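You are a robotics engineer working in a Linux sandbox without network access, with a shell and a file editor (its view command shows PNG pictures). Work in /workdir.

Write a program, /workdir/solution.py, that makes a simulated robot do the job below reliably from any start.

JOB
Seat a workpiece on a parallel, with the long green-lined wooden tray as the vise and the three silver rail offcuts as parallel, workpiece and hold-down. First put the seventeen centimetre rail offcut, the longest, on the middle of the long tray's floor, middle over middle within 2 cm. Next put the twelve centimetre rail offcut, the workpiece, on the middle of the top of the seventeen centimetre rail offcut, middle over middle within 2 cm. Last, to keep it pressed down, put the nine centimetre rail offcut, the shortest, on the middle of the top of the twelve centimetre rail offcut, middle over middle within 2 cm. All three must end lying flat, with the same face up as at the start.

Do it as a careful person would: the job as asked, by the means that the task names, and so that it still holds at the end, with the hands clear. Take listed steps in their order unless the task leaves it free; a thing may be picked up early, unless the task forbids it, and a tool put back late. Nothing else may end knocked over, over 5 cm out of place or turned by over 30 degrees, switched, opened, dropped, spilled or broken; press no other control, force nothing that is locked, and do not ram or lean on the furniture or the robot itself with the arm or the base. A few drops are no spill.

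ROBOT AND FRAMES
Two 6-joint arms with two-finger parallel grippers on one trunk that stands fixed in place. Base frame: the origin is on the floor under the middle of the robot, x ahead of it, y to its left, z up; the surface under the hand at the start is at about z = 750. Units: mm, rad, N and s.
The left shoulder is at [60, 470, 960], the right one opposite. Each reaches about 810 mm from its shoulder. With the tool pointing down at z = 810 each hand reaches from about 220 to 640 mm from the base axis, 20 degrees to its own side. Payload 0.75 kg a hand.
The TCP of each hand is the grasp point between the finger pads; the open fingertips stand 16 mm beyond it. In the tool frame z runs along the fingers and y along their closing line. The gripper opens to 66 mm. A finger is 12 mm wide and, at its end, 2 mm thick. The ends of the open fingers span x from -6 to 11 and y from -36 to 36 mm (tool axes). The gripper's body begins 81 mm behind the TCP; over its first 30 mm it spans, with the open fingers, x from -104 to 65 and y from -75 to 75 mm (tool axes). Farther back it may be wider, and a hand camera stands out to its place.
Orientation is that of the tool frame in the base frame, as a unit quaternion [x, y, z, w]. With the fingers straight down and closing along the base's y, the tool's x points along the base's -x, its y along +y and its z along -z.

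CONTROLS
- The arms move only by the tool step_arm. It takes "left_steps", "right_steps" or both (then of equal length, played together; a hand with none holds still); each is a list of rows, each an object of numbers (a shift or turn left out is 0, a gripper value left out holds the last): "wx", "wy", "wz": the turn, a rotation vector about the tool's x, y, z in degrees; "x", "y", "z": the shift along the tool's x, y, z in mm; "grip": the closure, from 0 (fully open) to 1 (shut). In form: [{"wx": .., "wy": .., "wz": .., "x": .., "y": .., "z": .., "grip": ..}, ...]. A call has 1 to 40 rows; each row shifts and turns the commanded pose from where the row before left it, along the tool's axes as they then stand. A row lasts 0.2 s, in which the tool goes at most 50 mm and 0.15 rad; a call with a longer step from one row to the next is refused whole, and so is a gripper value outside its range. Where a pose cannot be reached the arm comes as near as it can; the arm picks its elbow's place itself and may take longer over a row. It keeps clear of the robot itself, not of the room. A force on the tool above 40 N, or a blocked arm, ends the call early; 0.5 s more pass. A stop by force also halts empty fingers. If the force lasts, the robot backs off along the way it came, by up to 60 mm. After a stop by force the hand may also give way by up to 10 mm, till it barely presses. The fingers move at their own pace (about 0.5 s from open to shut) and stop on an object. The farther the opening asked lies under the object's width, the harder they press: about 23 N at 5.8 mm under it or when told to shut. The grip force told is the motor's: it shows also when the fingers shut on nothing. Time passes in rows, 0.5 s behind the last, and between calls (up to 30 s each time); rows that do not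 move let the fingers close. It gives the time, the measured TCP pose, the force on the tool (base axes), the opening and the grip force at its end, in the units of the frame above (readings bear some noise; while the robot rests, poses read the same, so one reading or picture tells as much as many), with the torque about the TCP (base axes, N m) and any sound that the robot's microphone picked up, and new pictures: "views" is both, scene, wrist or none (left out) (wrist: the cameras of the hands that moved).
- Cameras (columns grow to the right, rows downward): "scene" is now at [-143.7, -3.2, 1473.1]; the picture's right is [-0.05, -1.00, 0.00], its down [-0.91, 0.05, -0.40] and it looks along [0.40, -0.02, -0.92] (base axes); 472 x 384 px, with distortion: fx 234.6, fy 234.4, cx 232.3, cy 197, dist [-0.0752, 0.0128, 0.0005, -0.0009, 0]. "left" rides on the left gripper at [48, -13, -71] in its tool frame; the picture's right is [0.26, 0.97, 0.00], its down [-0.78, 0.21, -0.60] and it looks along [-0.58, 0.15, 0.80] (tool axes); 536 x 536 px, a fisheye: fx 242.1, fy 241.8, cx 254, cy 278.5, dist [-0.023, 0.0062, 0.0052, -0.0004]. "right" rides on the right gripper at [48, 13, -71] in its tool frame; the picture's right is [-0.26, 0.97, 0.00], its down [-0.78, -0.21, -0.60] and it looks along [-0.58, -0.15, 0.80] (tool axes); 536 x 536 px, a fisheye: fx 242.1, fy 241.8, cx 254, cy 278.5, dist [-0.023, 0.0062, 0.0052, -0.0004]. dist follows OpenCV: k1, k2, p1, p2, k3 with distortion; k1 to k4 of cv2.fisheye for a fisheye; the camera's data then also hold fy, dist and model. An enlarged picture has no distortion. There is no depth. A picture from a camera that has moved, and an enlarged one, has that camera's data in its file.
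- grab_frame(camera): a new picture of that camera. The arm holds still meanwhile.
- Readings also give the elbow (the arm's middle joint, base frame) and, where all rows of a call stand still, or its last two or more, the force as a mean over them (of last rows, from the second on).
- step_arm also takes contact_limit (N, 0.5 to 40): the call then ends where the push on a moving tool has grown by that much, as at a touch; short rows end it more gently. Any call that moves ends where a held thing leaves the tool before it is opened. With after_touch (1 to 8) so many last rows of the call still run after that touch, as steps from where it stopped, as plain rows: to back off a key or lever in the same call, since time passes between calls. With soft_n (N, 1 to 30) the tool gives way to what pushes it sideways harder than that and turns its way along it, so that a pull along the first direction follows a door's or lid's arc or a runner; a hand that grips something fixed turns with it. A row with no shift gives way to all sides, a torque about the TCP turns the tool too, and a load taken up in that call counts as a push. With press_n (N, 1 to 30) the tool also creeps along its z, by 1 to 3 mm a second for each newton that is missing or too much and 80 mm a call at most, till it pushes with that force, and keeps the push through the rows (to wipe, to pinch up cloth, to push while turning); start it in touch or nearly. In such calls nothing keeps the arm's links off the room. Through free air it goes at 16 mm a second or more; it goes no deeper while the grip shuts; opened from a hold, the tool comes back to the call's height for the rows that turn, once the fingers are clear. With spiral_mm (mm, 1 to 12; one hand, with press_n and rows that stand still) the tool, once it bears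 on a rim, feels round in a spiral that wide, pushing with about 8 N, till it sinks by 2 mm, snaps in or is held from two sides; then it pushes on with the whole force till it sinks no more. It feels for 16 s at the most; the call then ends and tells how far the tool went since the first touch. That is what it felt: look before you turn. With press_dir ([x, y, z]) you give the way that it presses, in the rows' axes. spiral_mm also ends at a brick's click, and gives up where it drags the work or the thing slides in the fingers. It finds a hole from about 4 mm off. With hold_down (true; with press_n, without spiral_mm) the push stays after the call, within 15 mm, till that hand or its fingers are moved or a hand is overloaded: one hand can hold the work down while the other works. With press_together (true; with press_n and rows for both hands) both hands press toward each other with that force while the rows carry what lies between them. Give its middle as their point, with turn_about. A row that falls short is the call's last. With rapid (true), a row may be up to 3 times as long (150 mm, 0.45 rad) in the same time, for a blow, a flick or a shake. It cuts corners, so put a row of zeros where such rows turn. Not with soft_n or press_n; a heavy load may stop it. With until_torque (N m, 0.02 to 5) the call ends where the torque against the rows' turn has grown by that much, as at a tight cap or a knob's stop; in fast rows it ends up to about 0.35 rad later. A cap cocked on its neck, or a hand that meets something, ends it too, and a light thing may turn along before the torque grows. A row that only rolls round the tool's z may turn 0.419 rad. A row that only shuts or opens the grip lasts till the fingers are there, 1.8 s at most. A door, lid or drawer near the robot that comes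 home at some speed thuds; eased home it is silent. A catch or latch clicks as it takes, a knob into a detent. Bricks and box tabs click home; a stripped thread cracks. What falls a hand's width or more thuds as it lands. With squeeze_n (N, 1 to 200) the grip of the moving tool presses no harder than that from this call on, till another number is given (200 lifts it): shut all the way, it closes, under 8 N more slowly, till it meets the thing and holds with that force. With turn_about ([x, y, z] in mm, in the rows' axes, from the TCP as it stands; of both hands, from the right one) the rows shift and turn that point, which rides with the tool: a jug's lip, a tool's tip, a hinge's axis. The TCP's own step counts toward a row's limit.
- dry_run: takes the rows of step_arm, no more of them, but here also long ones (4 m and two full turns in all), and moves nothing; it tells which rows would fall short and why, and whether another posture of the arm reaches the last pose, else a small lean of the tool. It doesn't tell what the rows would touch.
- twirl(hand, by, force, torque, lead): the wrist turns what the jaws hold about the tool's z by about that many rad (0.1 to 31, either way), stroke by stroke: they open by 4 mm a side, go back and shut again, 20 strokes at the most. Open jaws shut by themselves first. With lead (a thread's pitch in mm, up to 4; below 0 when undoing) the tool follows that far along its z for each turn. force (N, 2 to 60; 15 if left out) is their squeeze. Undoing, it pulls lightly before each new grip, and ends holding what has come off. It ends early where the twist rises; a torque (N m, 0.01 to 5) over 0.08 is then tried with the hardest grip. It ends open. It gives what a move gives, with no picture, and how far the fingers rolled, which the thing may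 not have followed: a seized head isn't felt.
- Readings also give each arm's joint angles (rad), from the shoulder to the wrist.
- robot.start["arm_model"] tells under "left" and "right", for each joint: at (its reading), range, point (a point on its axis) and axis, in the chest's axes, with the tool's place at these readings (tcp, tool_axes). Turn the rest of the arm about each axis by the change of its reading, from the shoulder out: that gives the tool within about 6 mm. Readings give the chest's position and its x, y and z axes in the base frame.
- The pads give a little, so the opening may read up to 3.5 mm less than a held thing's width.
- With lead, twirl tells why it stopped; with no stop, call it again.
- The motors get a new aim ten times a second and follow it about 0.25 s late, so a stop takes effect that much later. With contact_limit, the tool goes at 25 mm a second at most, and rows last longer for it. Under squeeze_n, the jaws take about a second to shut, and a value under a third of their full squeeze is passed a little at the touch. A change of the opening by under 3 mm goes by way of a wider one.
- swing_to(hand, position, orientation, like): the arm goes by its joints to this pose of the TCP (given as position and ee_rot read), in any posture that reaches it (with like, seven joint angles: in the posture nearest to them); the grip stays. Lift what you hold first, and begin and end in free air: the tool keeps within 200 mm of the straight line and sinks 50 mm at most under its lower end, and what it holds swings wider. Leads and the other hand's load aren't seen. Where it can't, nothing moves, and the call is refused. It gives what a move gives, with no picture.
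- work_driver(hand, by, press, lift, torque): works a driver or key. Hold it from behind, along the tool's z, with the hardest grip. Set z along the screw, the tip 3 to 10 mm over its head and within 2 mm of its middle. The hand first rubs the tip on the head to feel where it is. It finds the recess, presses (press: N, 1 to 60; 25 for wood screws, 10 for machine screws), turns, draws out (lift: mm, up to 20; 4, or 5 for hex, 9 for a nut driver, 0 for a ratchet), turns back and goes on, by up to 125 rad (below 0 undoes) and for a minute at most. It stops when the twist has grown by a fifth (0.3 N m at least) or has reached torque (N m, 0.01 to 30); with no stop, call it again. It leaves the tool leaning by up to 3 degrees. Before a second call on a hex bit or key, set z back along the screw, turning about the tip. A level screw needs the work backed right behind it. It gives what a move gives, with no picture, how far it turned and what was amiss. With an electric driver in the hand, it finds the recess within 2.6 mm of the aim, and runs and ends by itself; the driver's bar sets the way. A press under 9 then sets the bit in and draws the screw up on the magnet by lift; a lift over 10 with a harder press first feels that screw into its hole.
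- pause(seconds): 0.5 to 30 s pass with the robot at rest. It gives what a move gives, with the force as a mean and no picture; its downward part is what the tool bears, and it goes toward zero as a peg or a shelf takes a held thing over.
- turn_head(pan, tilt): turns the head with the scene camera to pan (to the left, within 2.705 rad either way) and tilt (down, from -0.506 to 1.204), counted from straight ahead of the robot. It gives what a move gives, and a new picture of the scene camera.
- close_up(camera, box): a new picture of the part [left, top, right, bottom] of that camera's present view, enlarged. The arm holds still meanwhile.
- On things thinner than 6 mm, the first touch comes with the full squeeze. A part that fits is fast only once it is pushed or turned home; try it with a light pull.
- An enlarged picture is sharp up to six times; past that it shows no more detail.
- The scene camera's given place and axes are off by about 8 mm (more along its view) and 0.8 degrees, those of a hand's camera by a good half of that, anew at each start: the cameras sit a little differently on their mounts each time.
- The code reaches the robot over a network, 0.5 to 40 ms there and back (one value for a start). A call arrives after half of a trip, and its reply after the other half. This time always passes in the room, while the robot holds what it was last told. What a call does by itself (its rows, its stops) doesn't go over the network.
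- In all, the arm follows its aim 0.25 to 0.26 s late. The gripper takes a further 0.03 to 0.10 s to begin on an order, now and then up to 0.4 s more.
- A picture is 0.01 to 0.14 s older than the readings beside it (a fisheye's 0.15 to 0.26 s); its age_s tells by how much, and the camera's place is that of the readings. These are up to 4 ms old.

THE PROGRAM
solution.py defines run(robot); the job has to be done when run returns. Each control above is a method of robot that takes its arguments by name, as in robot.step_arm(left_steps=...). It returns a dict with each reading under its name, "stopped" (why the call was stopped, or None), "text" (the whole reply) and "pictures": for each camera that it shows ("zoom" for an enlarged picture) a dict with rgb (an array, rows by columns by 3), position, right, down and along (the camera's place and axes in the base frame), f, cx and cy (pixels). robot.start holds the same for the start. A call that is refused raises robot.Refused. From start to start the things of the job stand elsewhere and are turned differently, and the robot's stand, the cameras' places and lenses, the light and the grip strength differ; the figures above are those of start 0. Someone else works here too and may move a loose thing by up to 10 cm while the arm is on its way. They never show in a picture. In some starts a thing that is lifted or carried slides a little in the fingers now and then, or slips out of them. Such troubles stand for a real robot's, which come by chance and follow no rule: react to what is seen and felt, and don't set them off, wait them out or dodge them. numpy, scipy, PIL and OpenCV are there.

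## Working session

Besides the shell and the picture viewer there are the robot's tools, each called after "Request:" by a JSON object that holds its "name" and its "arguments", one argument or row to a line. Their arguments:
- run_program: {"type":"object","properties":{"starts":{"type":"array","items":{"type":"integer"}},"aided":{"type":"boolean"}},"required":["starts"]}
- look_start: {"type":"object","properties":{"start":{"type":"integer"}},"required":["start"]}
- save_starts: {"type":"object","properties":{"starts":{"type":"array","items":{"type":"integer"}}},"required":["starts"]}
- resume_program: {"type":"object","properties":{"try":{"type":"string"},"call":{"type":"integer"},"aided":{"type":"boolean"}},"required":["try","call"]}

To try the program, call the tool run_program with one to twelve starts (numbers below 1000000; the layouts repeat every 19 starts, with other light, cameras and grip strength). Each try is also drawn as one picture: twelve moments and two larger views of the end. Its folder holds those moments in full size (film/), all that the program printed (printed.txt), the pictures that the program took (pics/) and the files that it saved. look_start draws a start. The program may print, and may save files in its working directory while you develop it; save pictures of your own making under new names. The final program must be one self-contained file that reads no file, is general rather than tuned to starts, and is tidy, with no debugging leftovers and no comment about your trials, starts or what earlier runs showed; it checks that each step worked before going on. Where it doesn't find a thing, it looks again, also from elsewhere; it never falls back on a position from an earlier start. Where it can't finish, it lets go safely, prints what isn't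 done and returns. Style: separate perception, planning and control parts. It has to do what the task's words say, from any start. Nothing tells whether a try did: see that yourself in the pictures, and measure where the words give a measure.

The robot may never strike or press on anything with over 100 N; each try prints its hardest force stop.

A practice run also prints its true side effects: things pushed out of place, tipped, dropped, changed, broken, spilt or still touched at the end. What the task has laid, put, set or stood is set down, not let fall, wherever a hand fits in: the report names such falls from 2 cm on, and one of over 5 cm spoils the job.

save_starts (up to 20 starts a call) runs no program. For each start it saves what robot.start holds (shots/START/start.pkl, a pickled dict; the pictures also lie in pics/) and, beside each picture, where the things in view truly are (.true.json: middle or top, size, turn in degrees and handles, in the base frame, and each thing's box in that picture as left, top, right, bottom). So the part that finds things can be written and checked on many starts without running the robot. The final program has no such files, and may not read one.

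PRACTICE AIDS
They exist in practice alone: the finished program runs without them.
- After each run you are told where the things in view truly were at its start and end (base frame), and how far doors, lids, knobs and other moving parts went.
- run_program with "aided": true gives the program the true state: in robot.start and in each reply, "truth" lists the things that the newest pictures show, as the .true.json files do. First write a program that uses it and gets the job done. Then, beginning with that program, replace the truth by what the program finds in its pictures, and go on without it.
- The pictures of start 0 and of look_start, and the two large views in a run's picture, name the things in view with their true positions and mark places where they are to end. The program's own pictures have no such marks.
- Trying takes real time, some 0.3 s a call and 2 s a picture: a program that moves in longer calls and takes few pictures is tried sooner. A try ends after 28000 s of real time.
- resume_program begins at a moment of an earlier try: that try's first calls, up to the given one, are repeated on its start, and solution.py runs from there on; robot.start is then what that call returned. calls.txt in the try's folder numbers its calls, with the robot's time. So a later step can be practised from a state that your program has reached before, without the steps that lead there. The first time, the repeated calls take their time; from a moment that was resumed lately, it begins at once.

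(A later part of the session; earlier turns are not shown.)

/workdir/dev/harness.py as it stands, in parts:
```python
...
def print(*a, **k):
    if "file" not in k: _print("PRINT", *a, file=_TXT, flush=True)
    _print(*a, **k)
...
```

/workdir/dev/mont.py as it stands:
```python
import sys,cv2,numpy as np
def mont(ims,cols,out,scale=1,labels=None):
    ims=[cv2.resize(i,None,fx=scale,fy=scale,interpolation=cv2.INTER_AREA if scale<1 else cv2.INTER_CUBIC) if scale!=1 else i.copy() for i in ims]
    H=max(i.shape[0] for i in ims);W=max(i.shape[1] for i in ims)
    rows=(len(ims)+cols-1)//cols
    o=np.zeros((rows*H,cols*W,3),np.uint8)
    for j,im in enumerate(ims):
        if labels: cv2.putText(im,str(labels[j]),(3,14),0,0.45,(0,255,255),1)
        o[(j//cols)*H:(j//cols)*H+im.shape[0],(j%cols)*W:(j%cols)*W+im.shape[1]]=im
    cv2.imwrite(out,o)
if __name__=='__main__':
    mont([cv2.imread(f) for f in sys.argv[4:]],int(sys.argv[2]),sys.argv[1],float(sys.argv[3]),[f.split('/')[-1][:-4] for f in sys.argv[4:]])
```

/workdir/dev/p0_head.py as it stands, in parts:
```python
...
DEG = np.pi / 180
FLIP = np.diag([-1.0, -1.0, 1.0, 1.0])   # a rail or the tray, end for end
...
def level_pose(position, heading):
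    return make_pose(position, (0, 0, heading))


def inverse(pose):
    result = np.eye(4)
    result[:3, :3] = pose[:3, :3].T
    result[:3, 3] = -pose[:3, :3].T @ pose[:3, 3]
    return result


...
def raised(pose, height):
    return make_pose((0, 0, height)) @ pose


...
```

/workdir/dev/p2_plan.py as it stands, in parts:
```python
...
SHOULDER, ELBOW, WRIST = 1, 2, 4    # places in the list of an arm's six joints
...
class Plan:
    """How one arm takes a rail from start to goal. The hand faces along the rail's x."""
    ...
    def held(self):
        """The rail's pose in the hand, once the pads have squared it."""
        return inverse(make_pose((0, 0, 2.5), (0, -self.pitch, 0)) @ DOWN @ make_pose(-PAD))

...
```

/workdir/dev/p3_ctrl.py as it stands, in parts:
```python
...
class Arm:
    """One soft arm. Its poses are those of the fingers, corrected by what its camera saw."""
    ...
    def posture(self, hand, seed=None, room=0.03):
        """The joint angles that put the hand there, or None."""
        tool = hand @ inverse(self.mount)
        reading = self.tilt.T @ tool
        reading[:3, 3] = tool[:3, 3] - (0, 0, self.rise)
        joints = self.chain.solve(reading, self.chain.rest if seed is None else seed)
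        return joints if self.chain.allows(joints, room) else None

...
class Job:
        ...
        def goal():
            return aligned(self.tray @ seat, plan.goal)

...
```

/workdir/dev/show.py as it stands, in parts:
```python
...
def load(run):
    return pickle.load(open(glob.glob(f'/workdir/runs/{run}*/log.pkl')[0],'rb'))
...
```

```bash
cd /workdir; cut -c1-175 runs/011_start2/trace.txt | head -60; echo; cut -c1-220 runs/011_start16/trace.txt | head -40
```

```text
   c2 l jaws 40.0 -> 39.7 at [ 301.1  399.2 1024.8]
   c4 r jaws 40.0 -> 40.0 at [ 301.7 -399.  1024.1]
  #1 tray [475.8 -18.  752.2] h88.2 p0.0 si1.00/1.00 en1.00/1.00 true [491.0, -25.0, 758.0] -2.0
  #1 find [170, 120, 90] 170 [309.8 -67.5 759.8] h89.8 p-0.0 true [323.0, -74.0, 763.0] 0.0; 120 [ 390.8 -237.3  757.9] h0.1 p-0.0 true [404.0, -244.0, 763.0] -90.0; 90 [420.5
  #2 find [] 
  #3 find [] 
   dry every row is in reach
PLAN 170 right pitch 10 lean 0 [309.8 -67.5 762.5] h89.8 p0.0 -> [475.8 -18.  764.7] h88.2 p0.0 spots 4
   c10 t13 r at [418.3 -78.2 912.4] err [-0.6  1.6  2.4] dq [ 3 -2 -4  0  2  0] fr [-28  22  -3   7] w40.0 
  #4 fingers [ 3.1  0.2 -1.1]
  #4 tray None si0.00/0.65 en0.88/0.50 true [491.0, -25.0, 758.0] -2.0
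  #4 tray [484.  -22.6 755. ] h89.1 p0.0 tilt [1.2 3.1] rise 1.3 si1.00/0.60 en1.00/0.59 true [491.0, -25.0, 758.0] -2.0
   c12 t17 r at [310.1 -66.  892.6] err [ 0.4 -0.4  1.1] dq [ 2 -3  0 -7  1 10] fr [-26  20  -3   7] w40.0 
  #5 find [170] 170 [319.5 -71.5 762.1] h91.3 p0.5 true [323.0, -74.0, 763.0] 0.0
   dry every row is in reach
   c15 t20 r at [319.8 -70.6 820.7] err [ 0.4 -1.1 -0.3] dq [-4 -1  4  5 -3 -6] fr [-26  21  -5   7] w40.0 
  #6 trackL 170 [320.  -72.8 761.6] h91.8 p1.5 d [-1.3 -0.5 -0.5] si1.00/1.0 sl1.00/1.0 fr1.00/1.0 ba1.00/1.0 true [323.0, -74.0, 763.0] 0.0
   c17 t22 r at [318.9 -72.4 796.9] err [-1.1 -1.5 -0.7] dq [-2  0  1  6  7 -5] fr [-26  21  -5   7] w40.0 
  #7 trackL 170 [320.4 -71.5 761.4] h91.9 p1.2 d [ 1.3 -0.4 -0.2] si0.98/1.0 sl1.00/1.0 fr1.00/1.0 ba0.00/0.5 true [323.0, -74.0, 763.0] 0.0
   c19 t24 r at [321.6 -70.4 797.9] err [ 1.2 -0.8  0.6] dq [-3 -2  3 -2 -3 -2] fr [-25  21  -6   7] w40.0 
  #8 trackL 170 [320.6 -71.5 761.6] h91.8 p1.1 d [-0.  -0.1  0.2] si0.98/1.0 sl1.00/1.0 fr1.00/1.0 ba0.00/0.0 true [323.0, -74.0, 763.0] 0.0
   c21 t27 r at [320.4 -70.4 770.5] err [-0.1 -0.8 -0. ] dq [-1 -2  5  1 -4  1] fr [-25  21  -7   7] w40.0 
  #9 trackL 170 [320.8 -70.8 761.7] h92.0 p1.1 d [ 0.7 -0.3  0.2] si1.00/0.9 sl0.96/1.0 fr1.00/1.0 ba0.00/0.0 true [323.0, -74.0, 763.0] 0.0
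   c23 r jaws 0 -> 24.9 at [319.9 -70.4 770.1]
   c24 t31 r at [320.3 -69.3 789.7] err [ 0.4  1.1 -0.4] dq [ 0  5 -8  0  5 -4] fr [-25  21  -7   7] w24.9 feel
   c25 t32 r at [319.2 -69.6 811.9] err [-0.7  0.8 -0.9] dq [ 2  1  3  3 -8 -8] fr [-25  21  -7   7] w24.9 
  #10 trackH 170 [320.1 -68.2 802.8] h92.3 p1.2 d [ 1.8 -0.  -0.9] si0.91/0.6 sl0.97/1.0 fr1.00/0.8 ba0.00/0.0 true [322.0, -73.0, 805.0] 1.0
     held [ 0.3 -1.   9.3] h-0.3 p-9.2
   c27 t36 r at [482.1 -71.3 811.2] err [-0.1 -1.4 -2.5] dq [-2  8 -7  1 10 -6] fr [-30  21  -3   6] w24.9 
  #11 trackH 170 [483.5 -63.7 800.6] h89.2 p-1.4 d [ 6.6 -0.3 -1.5] si0.66/0.6 sl0.98/1.0 fr1.00/0.8 ba0.00/0.0 true [484.0, -75.0, 804.0] -2.0
     held [-5.9 -1.3 11.8] h-0.1 p-10.2
  #11 tray [487.8 -24.5 755. ] h89.5 p0.0 tilt [1.4 2.2] rise 1.4 si1.00/0.45 en1.00/0.27 true [491.0, -25.0, 758.0] -2.0
   c29 t39 r at [486.7 -31.7 815.2] err [0.2 0.7 0.1] dq [  0  11 -22   0  16  12] fr [-35  21   5   4] w24.9 
   c30 t41 r at [486.8 -30.6 790.7] err [0.2 1.8 1.6] dq [  1   3 -12   3   6  -2] fr [-37  20   8   6] w24.9 
  #12 trackH 170 [488.  -25.8 780.6] h89.8 p0.6 d [-3.  -0.   0.8] si0.77/0.6 sl0.97/1.0 fr1.00/0.8 ba0.00/0.0 true [489.0, -34.0, 784.0] -1.0
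     held [-3.  -1.3 10.5] h-0.2 p-9.8
  #12 tray [488.9 -24.9 755. ] h89.2 p0.0 tilt [1.3 2.2] rise 1.6 si1.00/0.42 en1.00/0.08 true [491.0, -25.0, 758.0] -2.0
   c32 t44 r at [488.  -29.3 784.8] err [0.5 0.4 3.5] dq [  2 -13  15  -6 -11   0] fr [-37  20   8   6] w24.9 feel
   c33 t45 r at [487.6 -27.7 782.9] err [0.1 2.  3.6] dq [  2 -13  15   2 -15   2] fr [-37  20   8   6] w24.9 feel
   c34 t47 r at [487.  -27.8 779.5] err [-0.5  1.9  2.2] dq [  1  -8  11   7 -11  -4] fr [-37  20   8   6] w24.9 feel
   c35 t48 r at [487.8 -28.8 777. ] err [0.3 0.9 1.7] dq [ 1 -6  7 -2 -8 -3] fr [-37  20   8   6] w24.9 feel
   c36 t50 r at [488.1 -28.2 775.6] err [0.6 1.5 2.3] dq [ 2 -3 -2 -2 -2 -2] fr [-37  20   8   6] w24.9 feel
   c37 t51 r at [488.  -28.3 775. ] err [0.5 1.4 3.7] dq [ 2 -6  0 -2 -1  0] fr [-37  20   8   6] w24.9 feel
   c38 r jaws 54.0 -> 53.7 at [487.6 -27.9 775.1]
   c39 t55 r at [489.5 -25.  809.5] err [1.9 2.9 4.5] dq [  0  -6  -2   5 -10  -3] fr [-37  20   8   6] w53.7 feel
   c40 t56 r at [491.7 -22.5 856.6] err [2.2 2.5 7.1] dq [  0   3 -29   0  11   1] fr [-37  20   8   6] w53.7 feel
  #13 tray [490. -24. 755.] h88.8 p0.0 tilt [1.4 1.8] rise 1.3 si1.00/0.81 en1.00/0.45 true [491.0, -25.0, 758.0] -2.0
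  #13 trackS 170 [489.  -30.1 767. ] h88.8 p-0.0 d [-6.1  0.9 -0.5] si1.00/1.0 sl1.00/1.0 fr1.00/1.0 ba1.00/1.0 true [490.0, -31.0, 768.0] -1.0
PRINT Setback: the right arm does not reach [492. -22. 908.].
PRINT Setback: the right arm does not reach [492. -22. 908.].
PRINT Setback: the right arm does not reach [492. -22. 908.].
PRINT Setback: the right arm does not reach [492. -22. 908.].
PRINT Setback: the right arm does not reach [492. -22. 908.].
PRINT Setback: the right arm does not reach [492. -22. 908.].
PRINT Setback: the right arm does not reach [492. -22. 908.].
PRINT Setback: the right arm does not reach [492. -22. 908.].
PRINT Setback: the right arm does not reach [492. -22. 908.].
PRINT Setback: the right arm does not reach [492. -22. 908.].
PRINT Not done: the hands could not be taken clear.
PRINT Not done: the 120 mm rail is not seated.

   c2 l jaws 40.0 -> 40.2 at [ 300.8  399.8 1024.3]
   c4 r jaws 40.0 -> 40.0 at [ 301.1 -399.4 1024.1]
  #1 tray [344.7 -52.9 761.4] h89.3 p0.0 si0.84/1.00 en1.00/1.00 
  #1 find [170, 120, 90] 90 [393.6 164.1 779. ] h-0.4 p0.1 true [382.0, 171.0, 763.0] -90.0
  #2 find [170, 120] 120 [ 293.4 -375.4  770.9] h-1.1 p-0.0 true [283.0, -377.0, 763.0] -90.0
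  #3 find [170] 
   c9 t14 l at [270.6  -1.9 962.3] err [ 0.6 -1.9  2.3] dq [  1   7 -19  -1  11   1] fr [-33  19   6   6] w40.2 
  #4 fingers [ 3.  -0.3 -3.4]
  #4 find [170] 
   c11 l jaws 40.0 -> 40.2 at [ 298.5  397.6 1028.8]
   c12 t19 r at [ 341.7 -272.4  962.5] err [ 1.7 -2.4  2.5] dq [ -9  -4  -4   1   5 -13] fr [-26  23  -4   7] w40.0 
  #5 fingers [ 5.4  3.9 -1.8]
  #5 find [170] 170 [190.1 -85.5 753.3] h95.9 p-0.4 true [206.0, -70.0, 763.0] 0.0
   c14 r jaws 40.0 -> 40.0 at [ 297.3 -394.4 1026. ]
   dry right hand would fall short: row 2, 3, 4 (row 2: the arm would meet the robot's body; short by 88.0 mm and 0.0 rad; another posture of the arm reaches
   dry right hand would fall short: row 4, 5, 6, 7, 8 (row 4: the arm would meet the robot's body; short by 88.0 mm and 0.0 rad; another posture of the arm r
   dry right hand would fall short: row 4, 5, 6, 7, 8, 9, 10 (row 4: the arm would meet the robot's body; short by 88.0 mm and 0.0 rad; another posture of th
   dry left hand would fall short: row 3, 4, 5, 6, 7, 8, 9 (row 3: the arm would meet the robot's body; short by 89.0 mm and 0.0 rad; another posture of the 
   dry right hand would fall short: row 2, 3, 4 (row 2: the arm would meet the robot's body; short by 88.0 mm and 0.0 rad; another posture of the arm reaches
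   dry right hand would fall short: row 2, 3 (row 2: the arm would meet the robot's body; short by 69.0 mm and 0.0 rad; another posture of the arm reaches th
   dry right hand would fall short: row 2, 3 (row 2: the arm would meet the robot's body; short by 54.0 mm and 0.0 rad; another posture of the arm reaches th
   dry right hand would fall short: row 3, 4 (row 3: the arm would meet the robot's body; short by 39.0 mm and 0.0 rad; another posture of the arm reaches th
   dry right hand would fall short: row 3, 4 (row 3: the arm would meet the robot's body; short by 23.0 mm and 0.0 rad; another posture of the arm reaches th
   dry right hand would fall short: row 3, 4 (row 3: the arm would meet the robot's body; short by 16.0 mm and 0.0 rad; another posture of the arm reaches th
   dry right hand would fall short: row 4, 5, 6, 7, 8 (row 4: the arm would meet the robot's body; short by 88.0 mm and 0.0 rad; another posture of the arm r
   dry right hand would fall short: row 4, 5 (row 4: the arm would meet the robot's body; short by 80.0 mm and 0.0 rad; another posture of the arm reaches th
   dry right hand would fall short: row 4, 5 (row 4: the arm would meet the robot's body; short by 67.0 mm and 0.0 rad; another posture of the arm reaches th
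   dry right hand would fall short: row 4, 5 (row 4: the arm would meet the robot's body; short by 51.0 mm and 0.0 rad; another posture of the arm reaches th
   dry right hand would fall short: row 4, 5 (row 4: the arm would meet the robot's body; short by 38.0 mm and 0.0 rad; another posture of the arm reaches th
   dry right hand would fall short: row 4, 5 (row 4: the arm would meet the robot's body; short by 27.0 mm and 0.0 rad; another posture of the arm reaches th
   dry right hand would fall short: row 2, 3, 4 (row 2: the arm would meet the robot's body; short by 88.0 mm and 0.0 rad; another posture of the arm reaches
   dry right hand would fall short: row 4, 5, 6, 7, 8, 9, 10 (row 4: the arm would meet the robot's body; short by 88.0 mm and 0.0 rad; another posture of th
   dry right hand would fall short: row 4, 5, 6, 7, 8 (row 4: the arm would meet the robot's body; short by 88.0 mm and 0.0 rad; another posture of the arm r
   dry left hand would fall short: row 3, 4, 5, 6 (row 3: the arm would meet the robot's body; short by 89.0 mm and 0.0 rad; another posture of the arm reach
   dry right hand would fall short: row 2, 3, 4 (row 2: the arm would meet the robot's body; short by 88.0 mm and 0.0 rad; another posture of the arm reaches
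   dry right hand would fall short: row 2, 3 (row 2: the arm would meet the robot's body; short by 68.0 mm and 0.0 rad; another posture of the arm reaches th
   dry right hand would fall short: row 3, 4 (row 3: the arm would meet the robot's body; short by 53.0 mm and 0.0 rad; another posture of the arm reaches th
   dry right hand would fall short: row 3, 4 (row 3: the arm would meet the robot's body; short by 36.0 mm and 0.0 rad; another posture of the arm reaches th
   dry right hand would fall short: row 3, 4 (row 3: the arm would meet the robot's body; short by 22.0 mm and 0.0 rad; another posture of the arm reaches th
   dry right hand would fall short: row 3, 4 (row 3: the arm would meet the robot's body; short by 14.0 mm and 0.0 rad; another posture of the arm reaches th
```

```bash
cd /workdir; grep -n "" runs/011_start0/trace.txt | sed -n 28,95p | grep -v ':   c' | cut -c1-175; sed -n 117,123p runs/011_start0/calls.txt | cut -c1-400
```

```text
28:   STOPPED step_arm stopped in row 12 (right hand): the held thing left the tool; the commanded pose is now the measured one
29:PRINT Setback: the right arm was stopped (stopped in row 12 (right hand): the held thing left the tool; the commanded pose is now the measured one).
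32:  #10 tray [371.4 -52.9 755. ] h92.3 p0.0 tilt [-2.2 -2.5] rise 1.4 si1.00/0.81 en1.00/0.80 true [373.0, -53.0, 758.0] 3.0
33:  #10 trackS 170 None d None si0.00/1.0 sl0.00/1.0 fr0.38/1.0 ba0.00/1.0 true [273.0, 4.0, 763.0] 93.0
34:  #10 find [170] 
36:  #12 tray [360.4 -58.8 748.9] h93.9 p-0.0 si1.00/1.00 en1.00/1.00 true [373.0, -53.0, 758.0] 3.0
37:  #12 find [170, 120, 90] 170 [262.1  -3.  756.4] h94.8 p0.0 true [273.0, 4.0, 763.0] 93.0
38:  #13 find [120, 90] 120 [ 276.2 -272.8  758.6] h0.7 p-0.1 true [285.0, -267.0, 763.0] -90.0
39:  #14 find [90] 90 [316.5 334.2 755.6] h0.2 p-0.1 true [333.0, 343.0, 763.0] -90.0
40:   dry every row is in reach
41:PLAN 170 right pitch 0 lean 0 [262.1  -3.  762.5] h94.8 p0.0 -> [360.4 -58.8 761.4] h93.9 p-0.0 spots 6
43:  #15 tray [371.3 -53.5 755. ] h92.1 p0.0 tilt [-2.3 -2.5] rise 1.5 si1.00/1.00 en1.00/0.50 true [373.0, -53.0, 758.0] 3.0
45:  #16 find [170] 170 [270.4   1.9 762. ] h92.7 p-0.4 true [273.0, 4.0, 763.0] 93.0
46:   dry every row is in reach
48:  #17 trackL 170 [272.1   2.6 761.9] h92.4 p0.6 d [ 0.6 -1.7 -0.1] si0.96/1.0 sl1.00/1.0 fr1.00/1.0 ba1.00/1.0 true [273.0, 4.0, 763.0] 93.0
50:  #18 trackL 170 [272.4   3.3 762.4] h92.3 p0.0 d [ 0.7 -0.4  0.5] si0.90/1.0 sl1.00/1.0 fr1.00/1.0 ba1.00/1.0 true [273.0, 4.0, 763.0] 93.0
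52:  #19 trackL 170 [273.1   4.2 762.8] h92.1 p-0.3 d [ 0.9 -0.7  0.4] si1.00/1.0 sl1.00/1.0 fr1.00/1.0 ba1.00/0.5 true [273.0, 4.0, 763.0] 93.0
56:  #20 trackH 170 [274.    5.9 804. ] h92.2 p0.7 d [ 0.7 -0.7 -1.6] si0.92/0.6 sl1.00/1.0 fr1.00/0.9 ba0.00/0.8 true [275.0, 5.0, 805.0] -112.0
57:     held [ 2.2 -0.8  9.7] h0.1 p0.3
59:  #21 trackH 170 [373.3 -70.2 804.2] h91.8 p-0.9 d [ 2.8 -0.1 -0.6] si0.88/0.6 sl0.98/1.0 fr1.00/0.9 ba0.00/1.0 true [374.0, -74.0, 807.0] 83.0
60:     held [-0.6 -0.9 10.3] h0.4 p-0.6
61:  #21 tray [373.6 -52.5 755. ] h91.2 p0.0 tilt [-2.1 -3.1] rise 1.3 si1.00/0.49 en1.00/0.30 true [373.0, -53.0, 758.0] 3.0
64:  #22 trackH 170 [373.2 -55.5 779.7] h91.6 p0.3 d [-3.8  0.8  0.4] si0.96/0.6 sl0.99/1.0 fr1.00/0.8 ba1.00/0.5 true [374.0, -56.0, 780.0] 13.0
65:     held [ 3.2 -0.   9.9] h0.2 p-0.4
66:  #22 tray [372.7 -52.5 755. ] h91.2 p0.0 tilt [-2.2 -3.1] rise 1.0 si1.00/0.49 en1.00/0.09 true [373.0, -53.0, 758.0] 3.0
75:  #23 tray [372.8 -51.7 755. ] h91.7 p0.0 tilt [-2.  -3.1] rise 0.8 si1.00/0.83 en1.00/0.97 true [373.0, -53.0, 758.0] 3.0
76:  #23 trackS 170 [373.2 -50.  767.3] h91.7 p0.0 d [ 1.7 -0.5 -0.2] si1.00/1.0 sl0.89/1.0 fr1.00/1.0 ba1.00/1.0 true [374.0, -51.0, 768.0] 37.0
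79:   dry every row is in reach
80:PLAN 120 right pitch 0 lean 0 [ 276.2 -272.8  762.5] h0.7 p0.0 -> [373.2 -50.  792.5] h91.7 p0.0 spots 6
82:  #24 find [120] 120 [ 286.6 -266.3  760.3] h-2.3 p0.3 true [285.0, -267.0, 763.0] -90.0
83:   dry every row is in reach
85:  #25 trackL 120 [ 286.8 -267.6  759.1] h-2.8 p1.7 d [ 0.3 -1.4 -1.2] si1.00/1.0 sl1.00/1.0 fr1.00/1.0 ba1.00/1.0 true [285.0, -267.0, 763.0] -90.0
87:  #26 trackL 120 [ 286.9 -268.   758.9] h-2.9 p2.4 d [ 0.1 -0.4 -0.2] si1.00/1.0 sl1.00/1.0 fr1.00/1.0 ba1.00/1.0 true [285.0, -267.0, 763.0] -90.0
89:  #27 trackL 120 [ 286.4 -268.5  759. ] h-2.9 p2.6 d [-0.5 -0.5  0.2] si1.00/0.9 sl0.98/1.0 fr1.00/1.0 ba1.00/1.0 true [285.0, -267.0, 763.0] -90.0
93:  #28 trackH 120 [ 285.4 -268.3  814.3] h-3.1 p2.6 d [ 0.3  1.1 -0.2] si1.00/0.6 sl0.93/1.0 fr1.00/0.8 ba1.00/1.0 true [285.0, -267.0, 818.0] -90.0
94:     held [ 3.  -0.1  7.8] h0.0 p2.7
117 169.6 s step_arm
118 170.3 s step_arm
119 172.1 s step_arm
120 173.3 s step_arm
121 174.4 s step_arm
122 175.7 s step_arm
123 181.1 s step_arm
```

View /workdir/runs/011_start0/film.png

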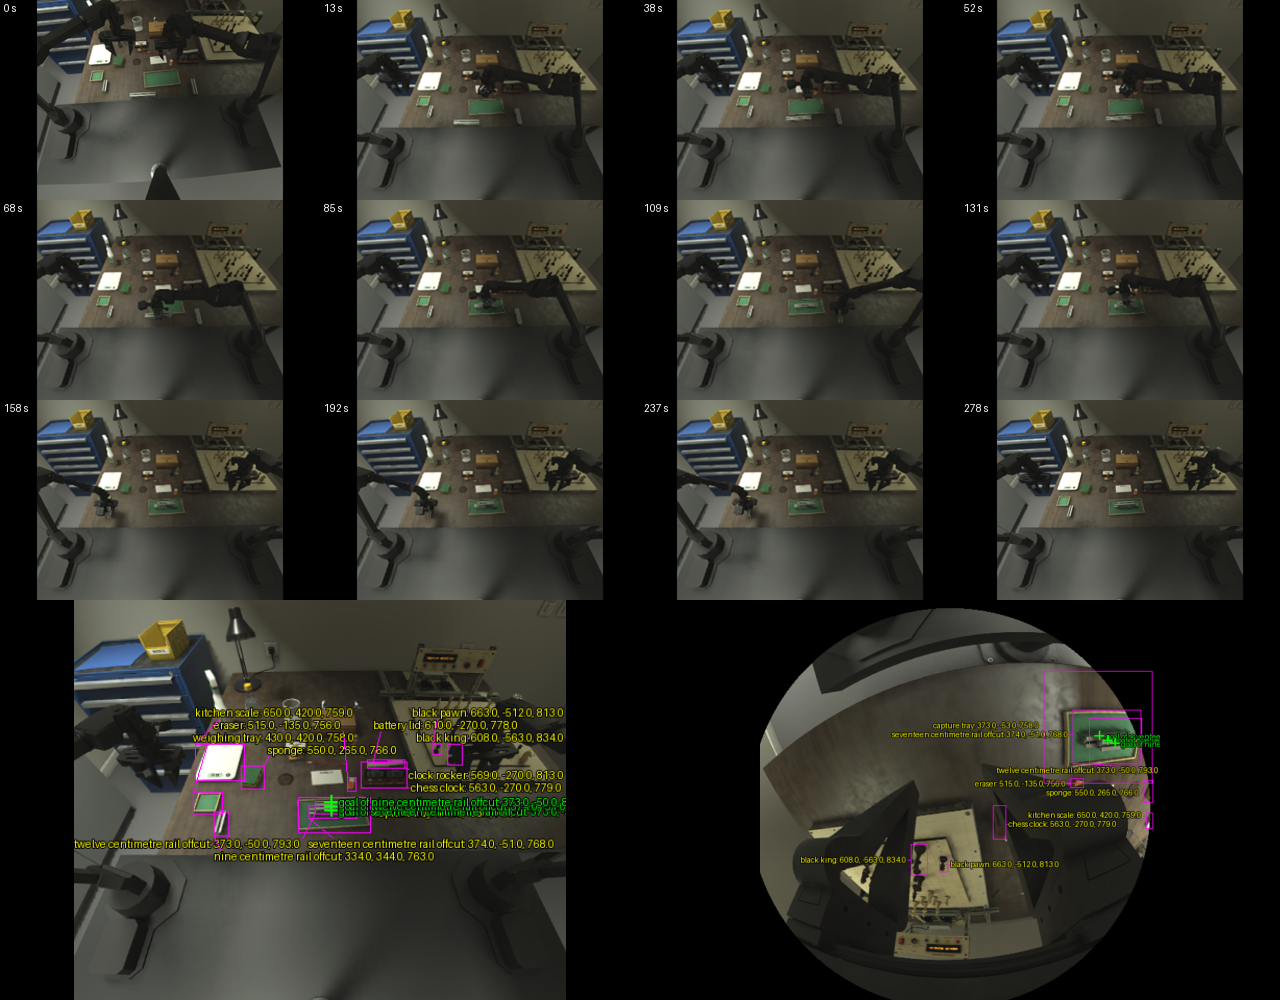

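```bash
cd /workdir; python - <<'EOF'
import sys; sys.path.insert(0,'dev')
from show import *
L=load('011_start0')
for i in (9,10,23,51):
    print(i,L[i]['uses'][-1]['truth']['seventeen'])
F=pickle.load(open('runs/011_start0/fr.pkl','rb'))
np.set_printoptions(precision=2)
for f in F:
    if 112<=f['n']<=126: print(f['n'],f['side'],f['q'],f['aim'])
print(open('runs/011_start0/calls.txt').read()[:600])
EOF
grep -n "" runs/011_start0/trace.txt | sed -n 132,146p | cut -c1-170
```

```text
9 {'name': 'seventeen centimetre rail offcut', 'centre': [245.0, 84.0, 805.0], 'size': [25.0, 170.0, 25.0], 'yaw': 0.0, 'tilt': 0, 'foot_top_z': [792.0, 817.0]}
10 {'name': 'seventeen centimetre rail offcut', 'centre': [273.0, 4.0, 763.0], 'size': [25.0, 170.0, 25.0], 'yaw': 93.0, 'tilt': 90, 'foot_top_z': [750.0, 775.0]}
23 {'name': 'seventeen centimetre rail offcut', 'centre': [374.0, -51.0, 768.0], 'size': [25.0, 170.0, 25.0], 'yaw': 37.0, 'tilt': 90, 'foot_top_z': [755.0, 780.0]}
51 {'name': 'seventeen centimetre rail offcut', 'centre': [374.0, -51.0, 768.0], 'size': [25.0, 170.0, 25.0], 'yaw': 175.0, 'tilt': 90, 'foot_top_z': [755.0, 780.0]}
114 left [ 0.41  0.27  2.26  0.06  0.68 -2.79] [ 0.41  0.23  2.25  0.05  0.69 -2.79]
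115 left [ 0.41  0.11  2.22  0.04  0.89 -2.77] [ 0.41  0.07  2.21  0.04  0.89 -2.77]
117 left [ 1.01  0.87  0.89  0.02  1.31 -0.52] [ 1.01  0.85  0.88  0.01  1.31 -0.51]
119 left [ 1.03  1.09  0.47  0.03  1.51 -0.5 ] [ 1.03  1.07  0.47  0.03  1.5  -0.49]
122 left [ 1.03  1.08  0.45  0.04  1.51 -0.5 ] [ 1.03  1.08  0.48  0.04  1.49 -0.5 ]
123 left [ 0.4   0.08  2.2   0.09  0.91 -2.81] [ 0.4   0.06  2.21  0.06  0.9  -2.79]
124 left [ 0.41  0.09  2.21  0.07  0.9  -2.8 ] [ 0.41  0.11  2.21  0.04  0.9  -2.78]
125 left [ 0.41  0.25  2.25  0.09  0.7  -2.82] [ 0.41  0.27  2.26  0.06  0.7  -2.8 ]
126 left [ 0.4   0.31  2.26  0.1   0.64 -2.84] [ 0.4   0.32  2.26  0.06  0.64 -2.81]
1 1.6 s swing_to
2 2.7 s step_arm
3 4.3 s swing_to
4 5.4 s step_arm
5 6.6 s turn_head
6 6.6 s close_up
7 7.8 s close_up
8 8.8 s close_up
9 9.6 s dry_run
10 12.9 s step_arm
11 13.6 s step_arm
12 16.2 s step_arm
13 16.9 s step_arm
14 17.4 s dry_run
15 19.4 s step_arm
16 20.1 s step_arm
17 21.6 s step_arm
18 22.9 s step_arm
19 23.6 s step_arm
20 25.7 s step_arm
21 26.4 s step_arm
22 27.7 s step_arm
23 29.5 s step_arm
24 31.0 s step_arm
25 31.7 s step_arm
26 34.8 s step_arm
27 35.9 s step_arm
28 37.8 s step_arm
29 40.3 s step_arm
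30 41.1 s step_arm
31 43.0 s swing_to
32 44.1 s step_arm
33 45.1 s t
132:   c114 t162 l at [329.9 340.3 787.9] err [-1.5  0.9 -2.9] dq [ 1 10  0 -4  0  4] fr [-35  19  -4   4] w24.6 feel
133:   c115 t164 l at [330.1 341.2 845.4] err [-1.3  1.8 -3.1] dq [ 0 11 -1 -8  5  6] fr [-42  23  -3   4] w24.6 
134:  #37 trackH 90 [332.2 341.5 836.6] h179.1 p2.6 d [ 0.3 -0.5  0. ] si0.68/0.5 sl0.88/1.0 fr1.00/0.6 ba1.00/1.0 true [332.0, 346.0, 838.0] -90.0
135:     held [ 2.7 -0.4  8.8] h0.1 p-3.1
136:   c117 t170 l at [368.2 -17.9 852.2] err [ 0.1 -0.1  3.8] dq [-1 -9  4  2 -1 -3] fr [-35  23  -6   5] w24.6 
137:  #38 trackH 90 [368.5 -15.2 843.3] h-87.5 p-0.5 d [-0.8  0.7 -0.1] si1.00/0.5 sl0.98/1.0 fr1.00/0.8 ba1.00/1.0 true [366.0, -15.0, 843.0] 4.0
138:     held [3.5 0.3 8.8] h0.2 p-3.9
139:  #38 tray [374.5 -52.1 755. ] h92.5 p0.0 tilt [1.2 0.3] rise -1.7 si1.00/0.47 en1.00/0.50 true [373.0, -53.0, 758.0] 3.0
140:   c119 t172 l at [373.9 -52.9 849. ] err [ 0.1 -0.4  0.5] dq [  2   6 -14  -4   8   2] fr [-38  23   0   4] w24.6 
141:   STOPPED step_arm stopped in row 4 (left hand): the force on the tool passed its limit at 40 N (the readings are from after the stop); the commanded pose is now the
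142:PRINT Setback: the left arm was stopped (stopped in row 4 (left hand): the force on the tool passed its limit at 40 N (the readings are from after the stop); the comm
143:   c122 t176 l at [374.1 -55.6 856.9] err [ 1.  -1.6  8.3] dq [  0   5 -37   0  24   0] fr [-38  23   0   4] w24.6 feel
144:   c123 t181 l at [334.2 336.4 857.6] err [ 2.8 -2.9  8.9] dq [ -7 -26  -4  22   5 -15] fr [-8 17  3  4] w24.6 
145:   c124 t182 l at [332.  338.5 851.4] err [ 0.6 -0.9  2.8] dq [ 2 -9 -1  0  2 -1] fr [-1 21  4  4] w24.6 
146:   c125 t184 l at [331.1 336.8 791.5] err [-0.3 -2.6  0.6] dq [ 6 -2  1  6 -3 -4] fr [ 0 22  3  4] w24.6 
```

```bash
cd /workdir; python dev/show.py 011_start16 1.5 4 5
```

```text
(no output)
```

View /workdir/dev/a.png

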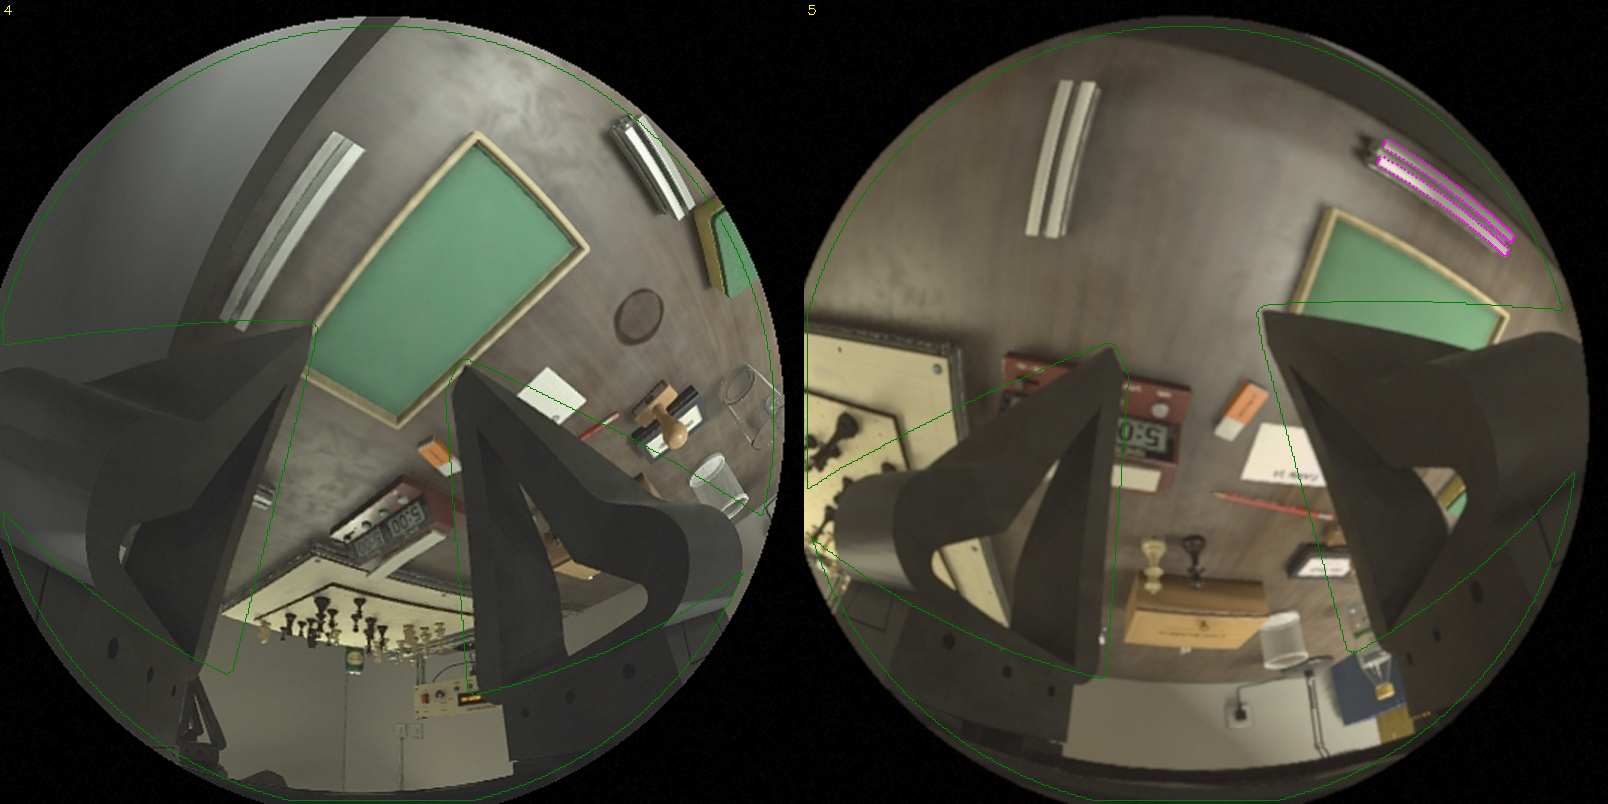

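```bash
cd /workdir; cat > dev/t9.py <<'EOF'
import sys,time,pickle,json,glob
exec(''.join(open(f'dev/{n}.py').read() for n in('p0_head','p1_perc','p2_plan','p3_ctrl')))
np.set_printoptions(precision=2,suppress=True,linewidth=200)
class R: pass
for s in range(19):
    T={}
    for f in glob.glob(f'/workdir/shots/{s}/pics/*.true.json'):
        for t in json.load(open(f))['things']: T[t['name'].split()[0]]=t
    r=R();r.start=pickle.load(open(f'shots/{s}/start.pkl','rb'))
    arms=[Arm(r,'left'),Arm(r,'right')]
    tray=level_pose((*T['capture']['centre'][:2],755),(T['capture']['yaw']+90)*DEG)
    out=[]
    for arm in arms:
        row=[]
        for pitch in (0,10,15,20,25,30):
            best=0
            for g in (tray,tray@FLIP):
                p=Plan(arm,g,raised(g,12.5),pitch*DEG)
                q=arm.posture(p.goal@inverse(p.held()))
                if q is not None: best=max(best,q[ELBOW])
            row.append(best)
        out.append(np.array(row))
    print(s,tray[:2,3],'L',out[0],'R',out[1],'170',T['seventeen']['centre'][:2],'120',T['twelve']['centre'][:2],'90',T['nine']['centre'][:2])
c=arms[0].chain
print(c.points,c.low,c.high,c.span,c.wrist)
EOF
python dev/t9.py
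```

```text
0 [373. -53.] L [0.   0.77 0.93 1.05 1.16 1.25] R [1.28 1.41 1.49 1.55 1.61 1.67] 170 [246.0, 83.0] 120 [285.0, -267.0] 90 [333.0, 343.0]
1 [333. -27.] L [0.94 1.15 1.25 1.34 1.43 1.5 ] R [1.29 1.44 1.52 1.59 1.66 1.72] 170 [243.0, -123.0] 120 [384.0, -399.0] 90 [405.0, 224.0]
2 [491. -25.] L [0.   0.   0.   0.   0.   0.69] R [0.   0.56 0.75 0.88 0.98 1.07] 170 [323.0, -74.0] 120 [404.0, -244.0] 90 [432.0, 181.0]
3 [ 376. -114.] L [0.   0.   0.   0.   0.   0.73] R [1.54 1.66 1.73 1.79 1.85 1.9 ] 170 [253.0, 27.0] 120 [263.0, -292.0] 90 [412.0, 327.0]
4 [380. -50.] L [0.   0.75 0.9  1.03 1.13 1.22] R [1.24 1.38 1.46 1.53 1.59 1.65] 170 [235.0, -58.0] 120 [290.0, -374.0] 90 [267.0, 185.0]
5 [380.  -8.] L [0.86 1.08 1.19 1.29 1.37 1.45] R [0.98 1.16 1.25 1.33 1.4  1.47] 170 [257.0, -127.0] 120 [317.0, -301.0] 90 [307.0, 242.0]
6 [ 386. -120.] L [0.   0.   0.   0.   0.   0.74] R [1.53 1.63 1.68 1.73 1.77 1.81] 170 [283.0, -133.0] 120 [370.0, -307.0] 90 [378.0, 134.0]
7 [422.   9.] L [0.74 0.97 1.07 1.16 1.24 1.31] R [0.52 0.85 0.98 1.09 1.18 1.26] 170 [325.0, -51.0] 120 [473.0, -235.0] 90 [333.0, 233.0]
8 [353. -62.] L [0.   0.81 0.97 1.1  1.2  1.3 ] R [1.39 1.52 1.58 1.64 1.7  1.75] 170 [234.0, -20.0] 120 [293.0, -224.0] 90 [277.0, 216.0]
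9 [444. -42.] L [0.   0.   0.   0.68 0.83 0.94] R [0.86 1.06 1.15 1.24 1.31 1.37] 170 [229.0, -77.0] 120 [426.0, -291.0] 90 [321.0, 144.0]
10 [469.  74.] L [0.91 1.07 1.15 1.22 1.29 1.34] R [0 0 0 0 0 0] 170 [300.0, 1.0] 120 [433.0, -310.0] 90 [297.0, 158.0]
11 [368. -45.] L [0.54 0.9  1.05 1.17 1.28 1.38] R [1.25 1.36 1.42 1.47 1.51 1.55] 170 [232.0, 87.0] 120 [383.0, -283.0] 90 [292.0, 246.0]
12 [434. -44.] L [0.   0.   0.61 0.8  0.93 1.04] R [0.94 1.1  1.18 1.26 1.32 1.38] 170 [290.0, -101.0] 120 [314.0, -300.0] 90 [427.0, 140.0]
13 [435.  20.] L [0.74 0.98 1.09 1.19 1.28 1.35] R [0.   0.61 0.78 0.91 1.01 1.09] 170 [336.0, -73.0] 120 [307.0, -211.0] 90 [412.0, 352.0]
14 [400.  37.] L [1.07 1.23 1.31 1.38 1.45 1.5 ] R [0.   0.75 0.91 1.04 1.14 1.23] 170 [254.0, -118.0] 120 [412.0, -351.0] 90 [308.0, 205.0]
15 [379.  26.] L [1.1  1.25 1.33 1.4  1.46 1.52] R [0.69 0.97 1.1  1.21 1.3  1.39] 170 [274.0, 26.0] 120 [274.0, -198.0] 90 [284.0, 243.0]
16 [330. -50.] L [0.74 1.   1.12 1.23 1.32 1.4 ] R [1.41 1.55 1.62 1.69 1.75 1.81] 170 [206.0, -70.0] 120 [283.0, -377.0] 90 [382.0, 171.0]
17 [380.   0.] L [0.92 1.12 1.22 1.31 1.39 1.46] R [0.92 1.12 1.22 1.31 1.39 1.46] 170 [288.0, -83.0] 120 [403.0, -174.0] 90 [423.0, 239.0]
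18 [530.  50.] L [0.   0.   0.   0.69 0.81 0.9 ] R [0 0 0 0 0 0] 170 [405.0, -33.0] 120 [531.0, -223.0] 90 [405.0, 319.0]
[[  60.19  469.99  912.  ]
 [  60.19  469.99  960.  ]
 [ 159.78  379.87 1234.8 ]
 [ 303.85  249.64 1187.1 ]
 [ 375.94  184.42 1163.2 ]
 [ 375.24  185.22 1058.5 ]] [-3.05 -1.82  0.03 -3.05 -1.83 -3.05] [3.05 1.22 3.11 3.05 2.2  3.05] 605.9482806618869 [  -0.1    -0.   -199.71]
```

```bash
cd /workdir; python - <<'EOF'
import sys; sys.path.insert(0,'dev')
from show import *
L=load('011_start0')
ims=[]
for i in (7,18,8,19):
    im=L[i]['picture']['rgb'][0:400,130:400,::-1]
    ims.append(cv2.resize((255*(im/255)**0.7).astype(np.uint8),None,fx=1.55,fy=1.55,interpolation=cv2.INTER_CUBIC))
cv2.imwrite('dev/a.png',np.hstack(ims))
EOF
```

```text
(no output)
```

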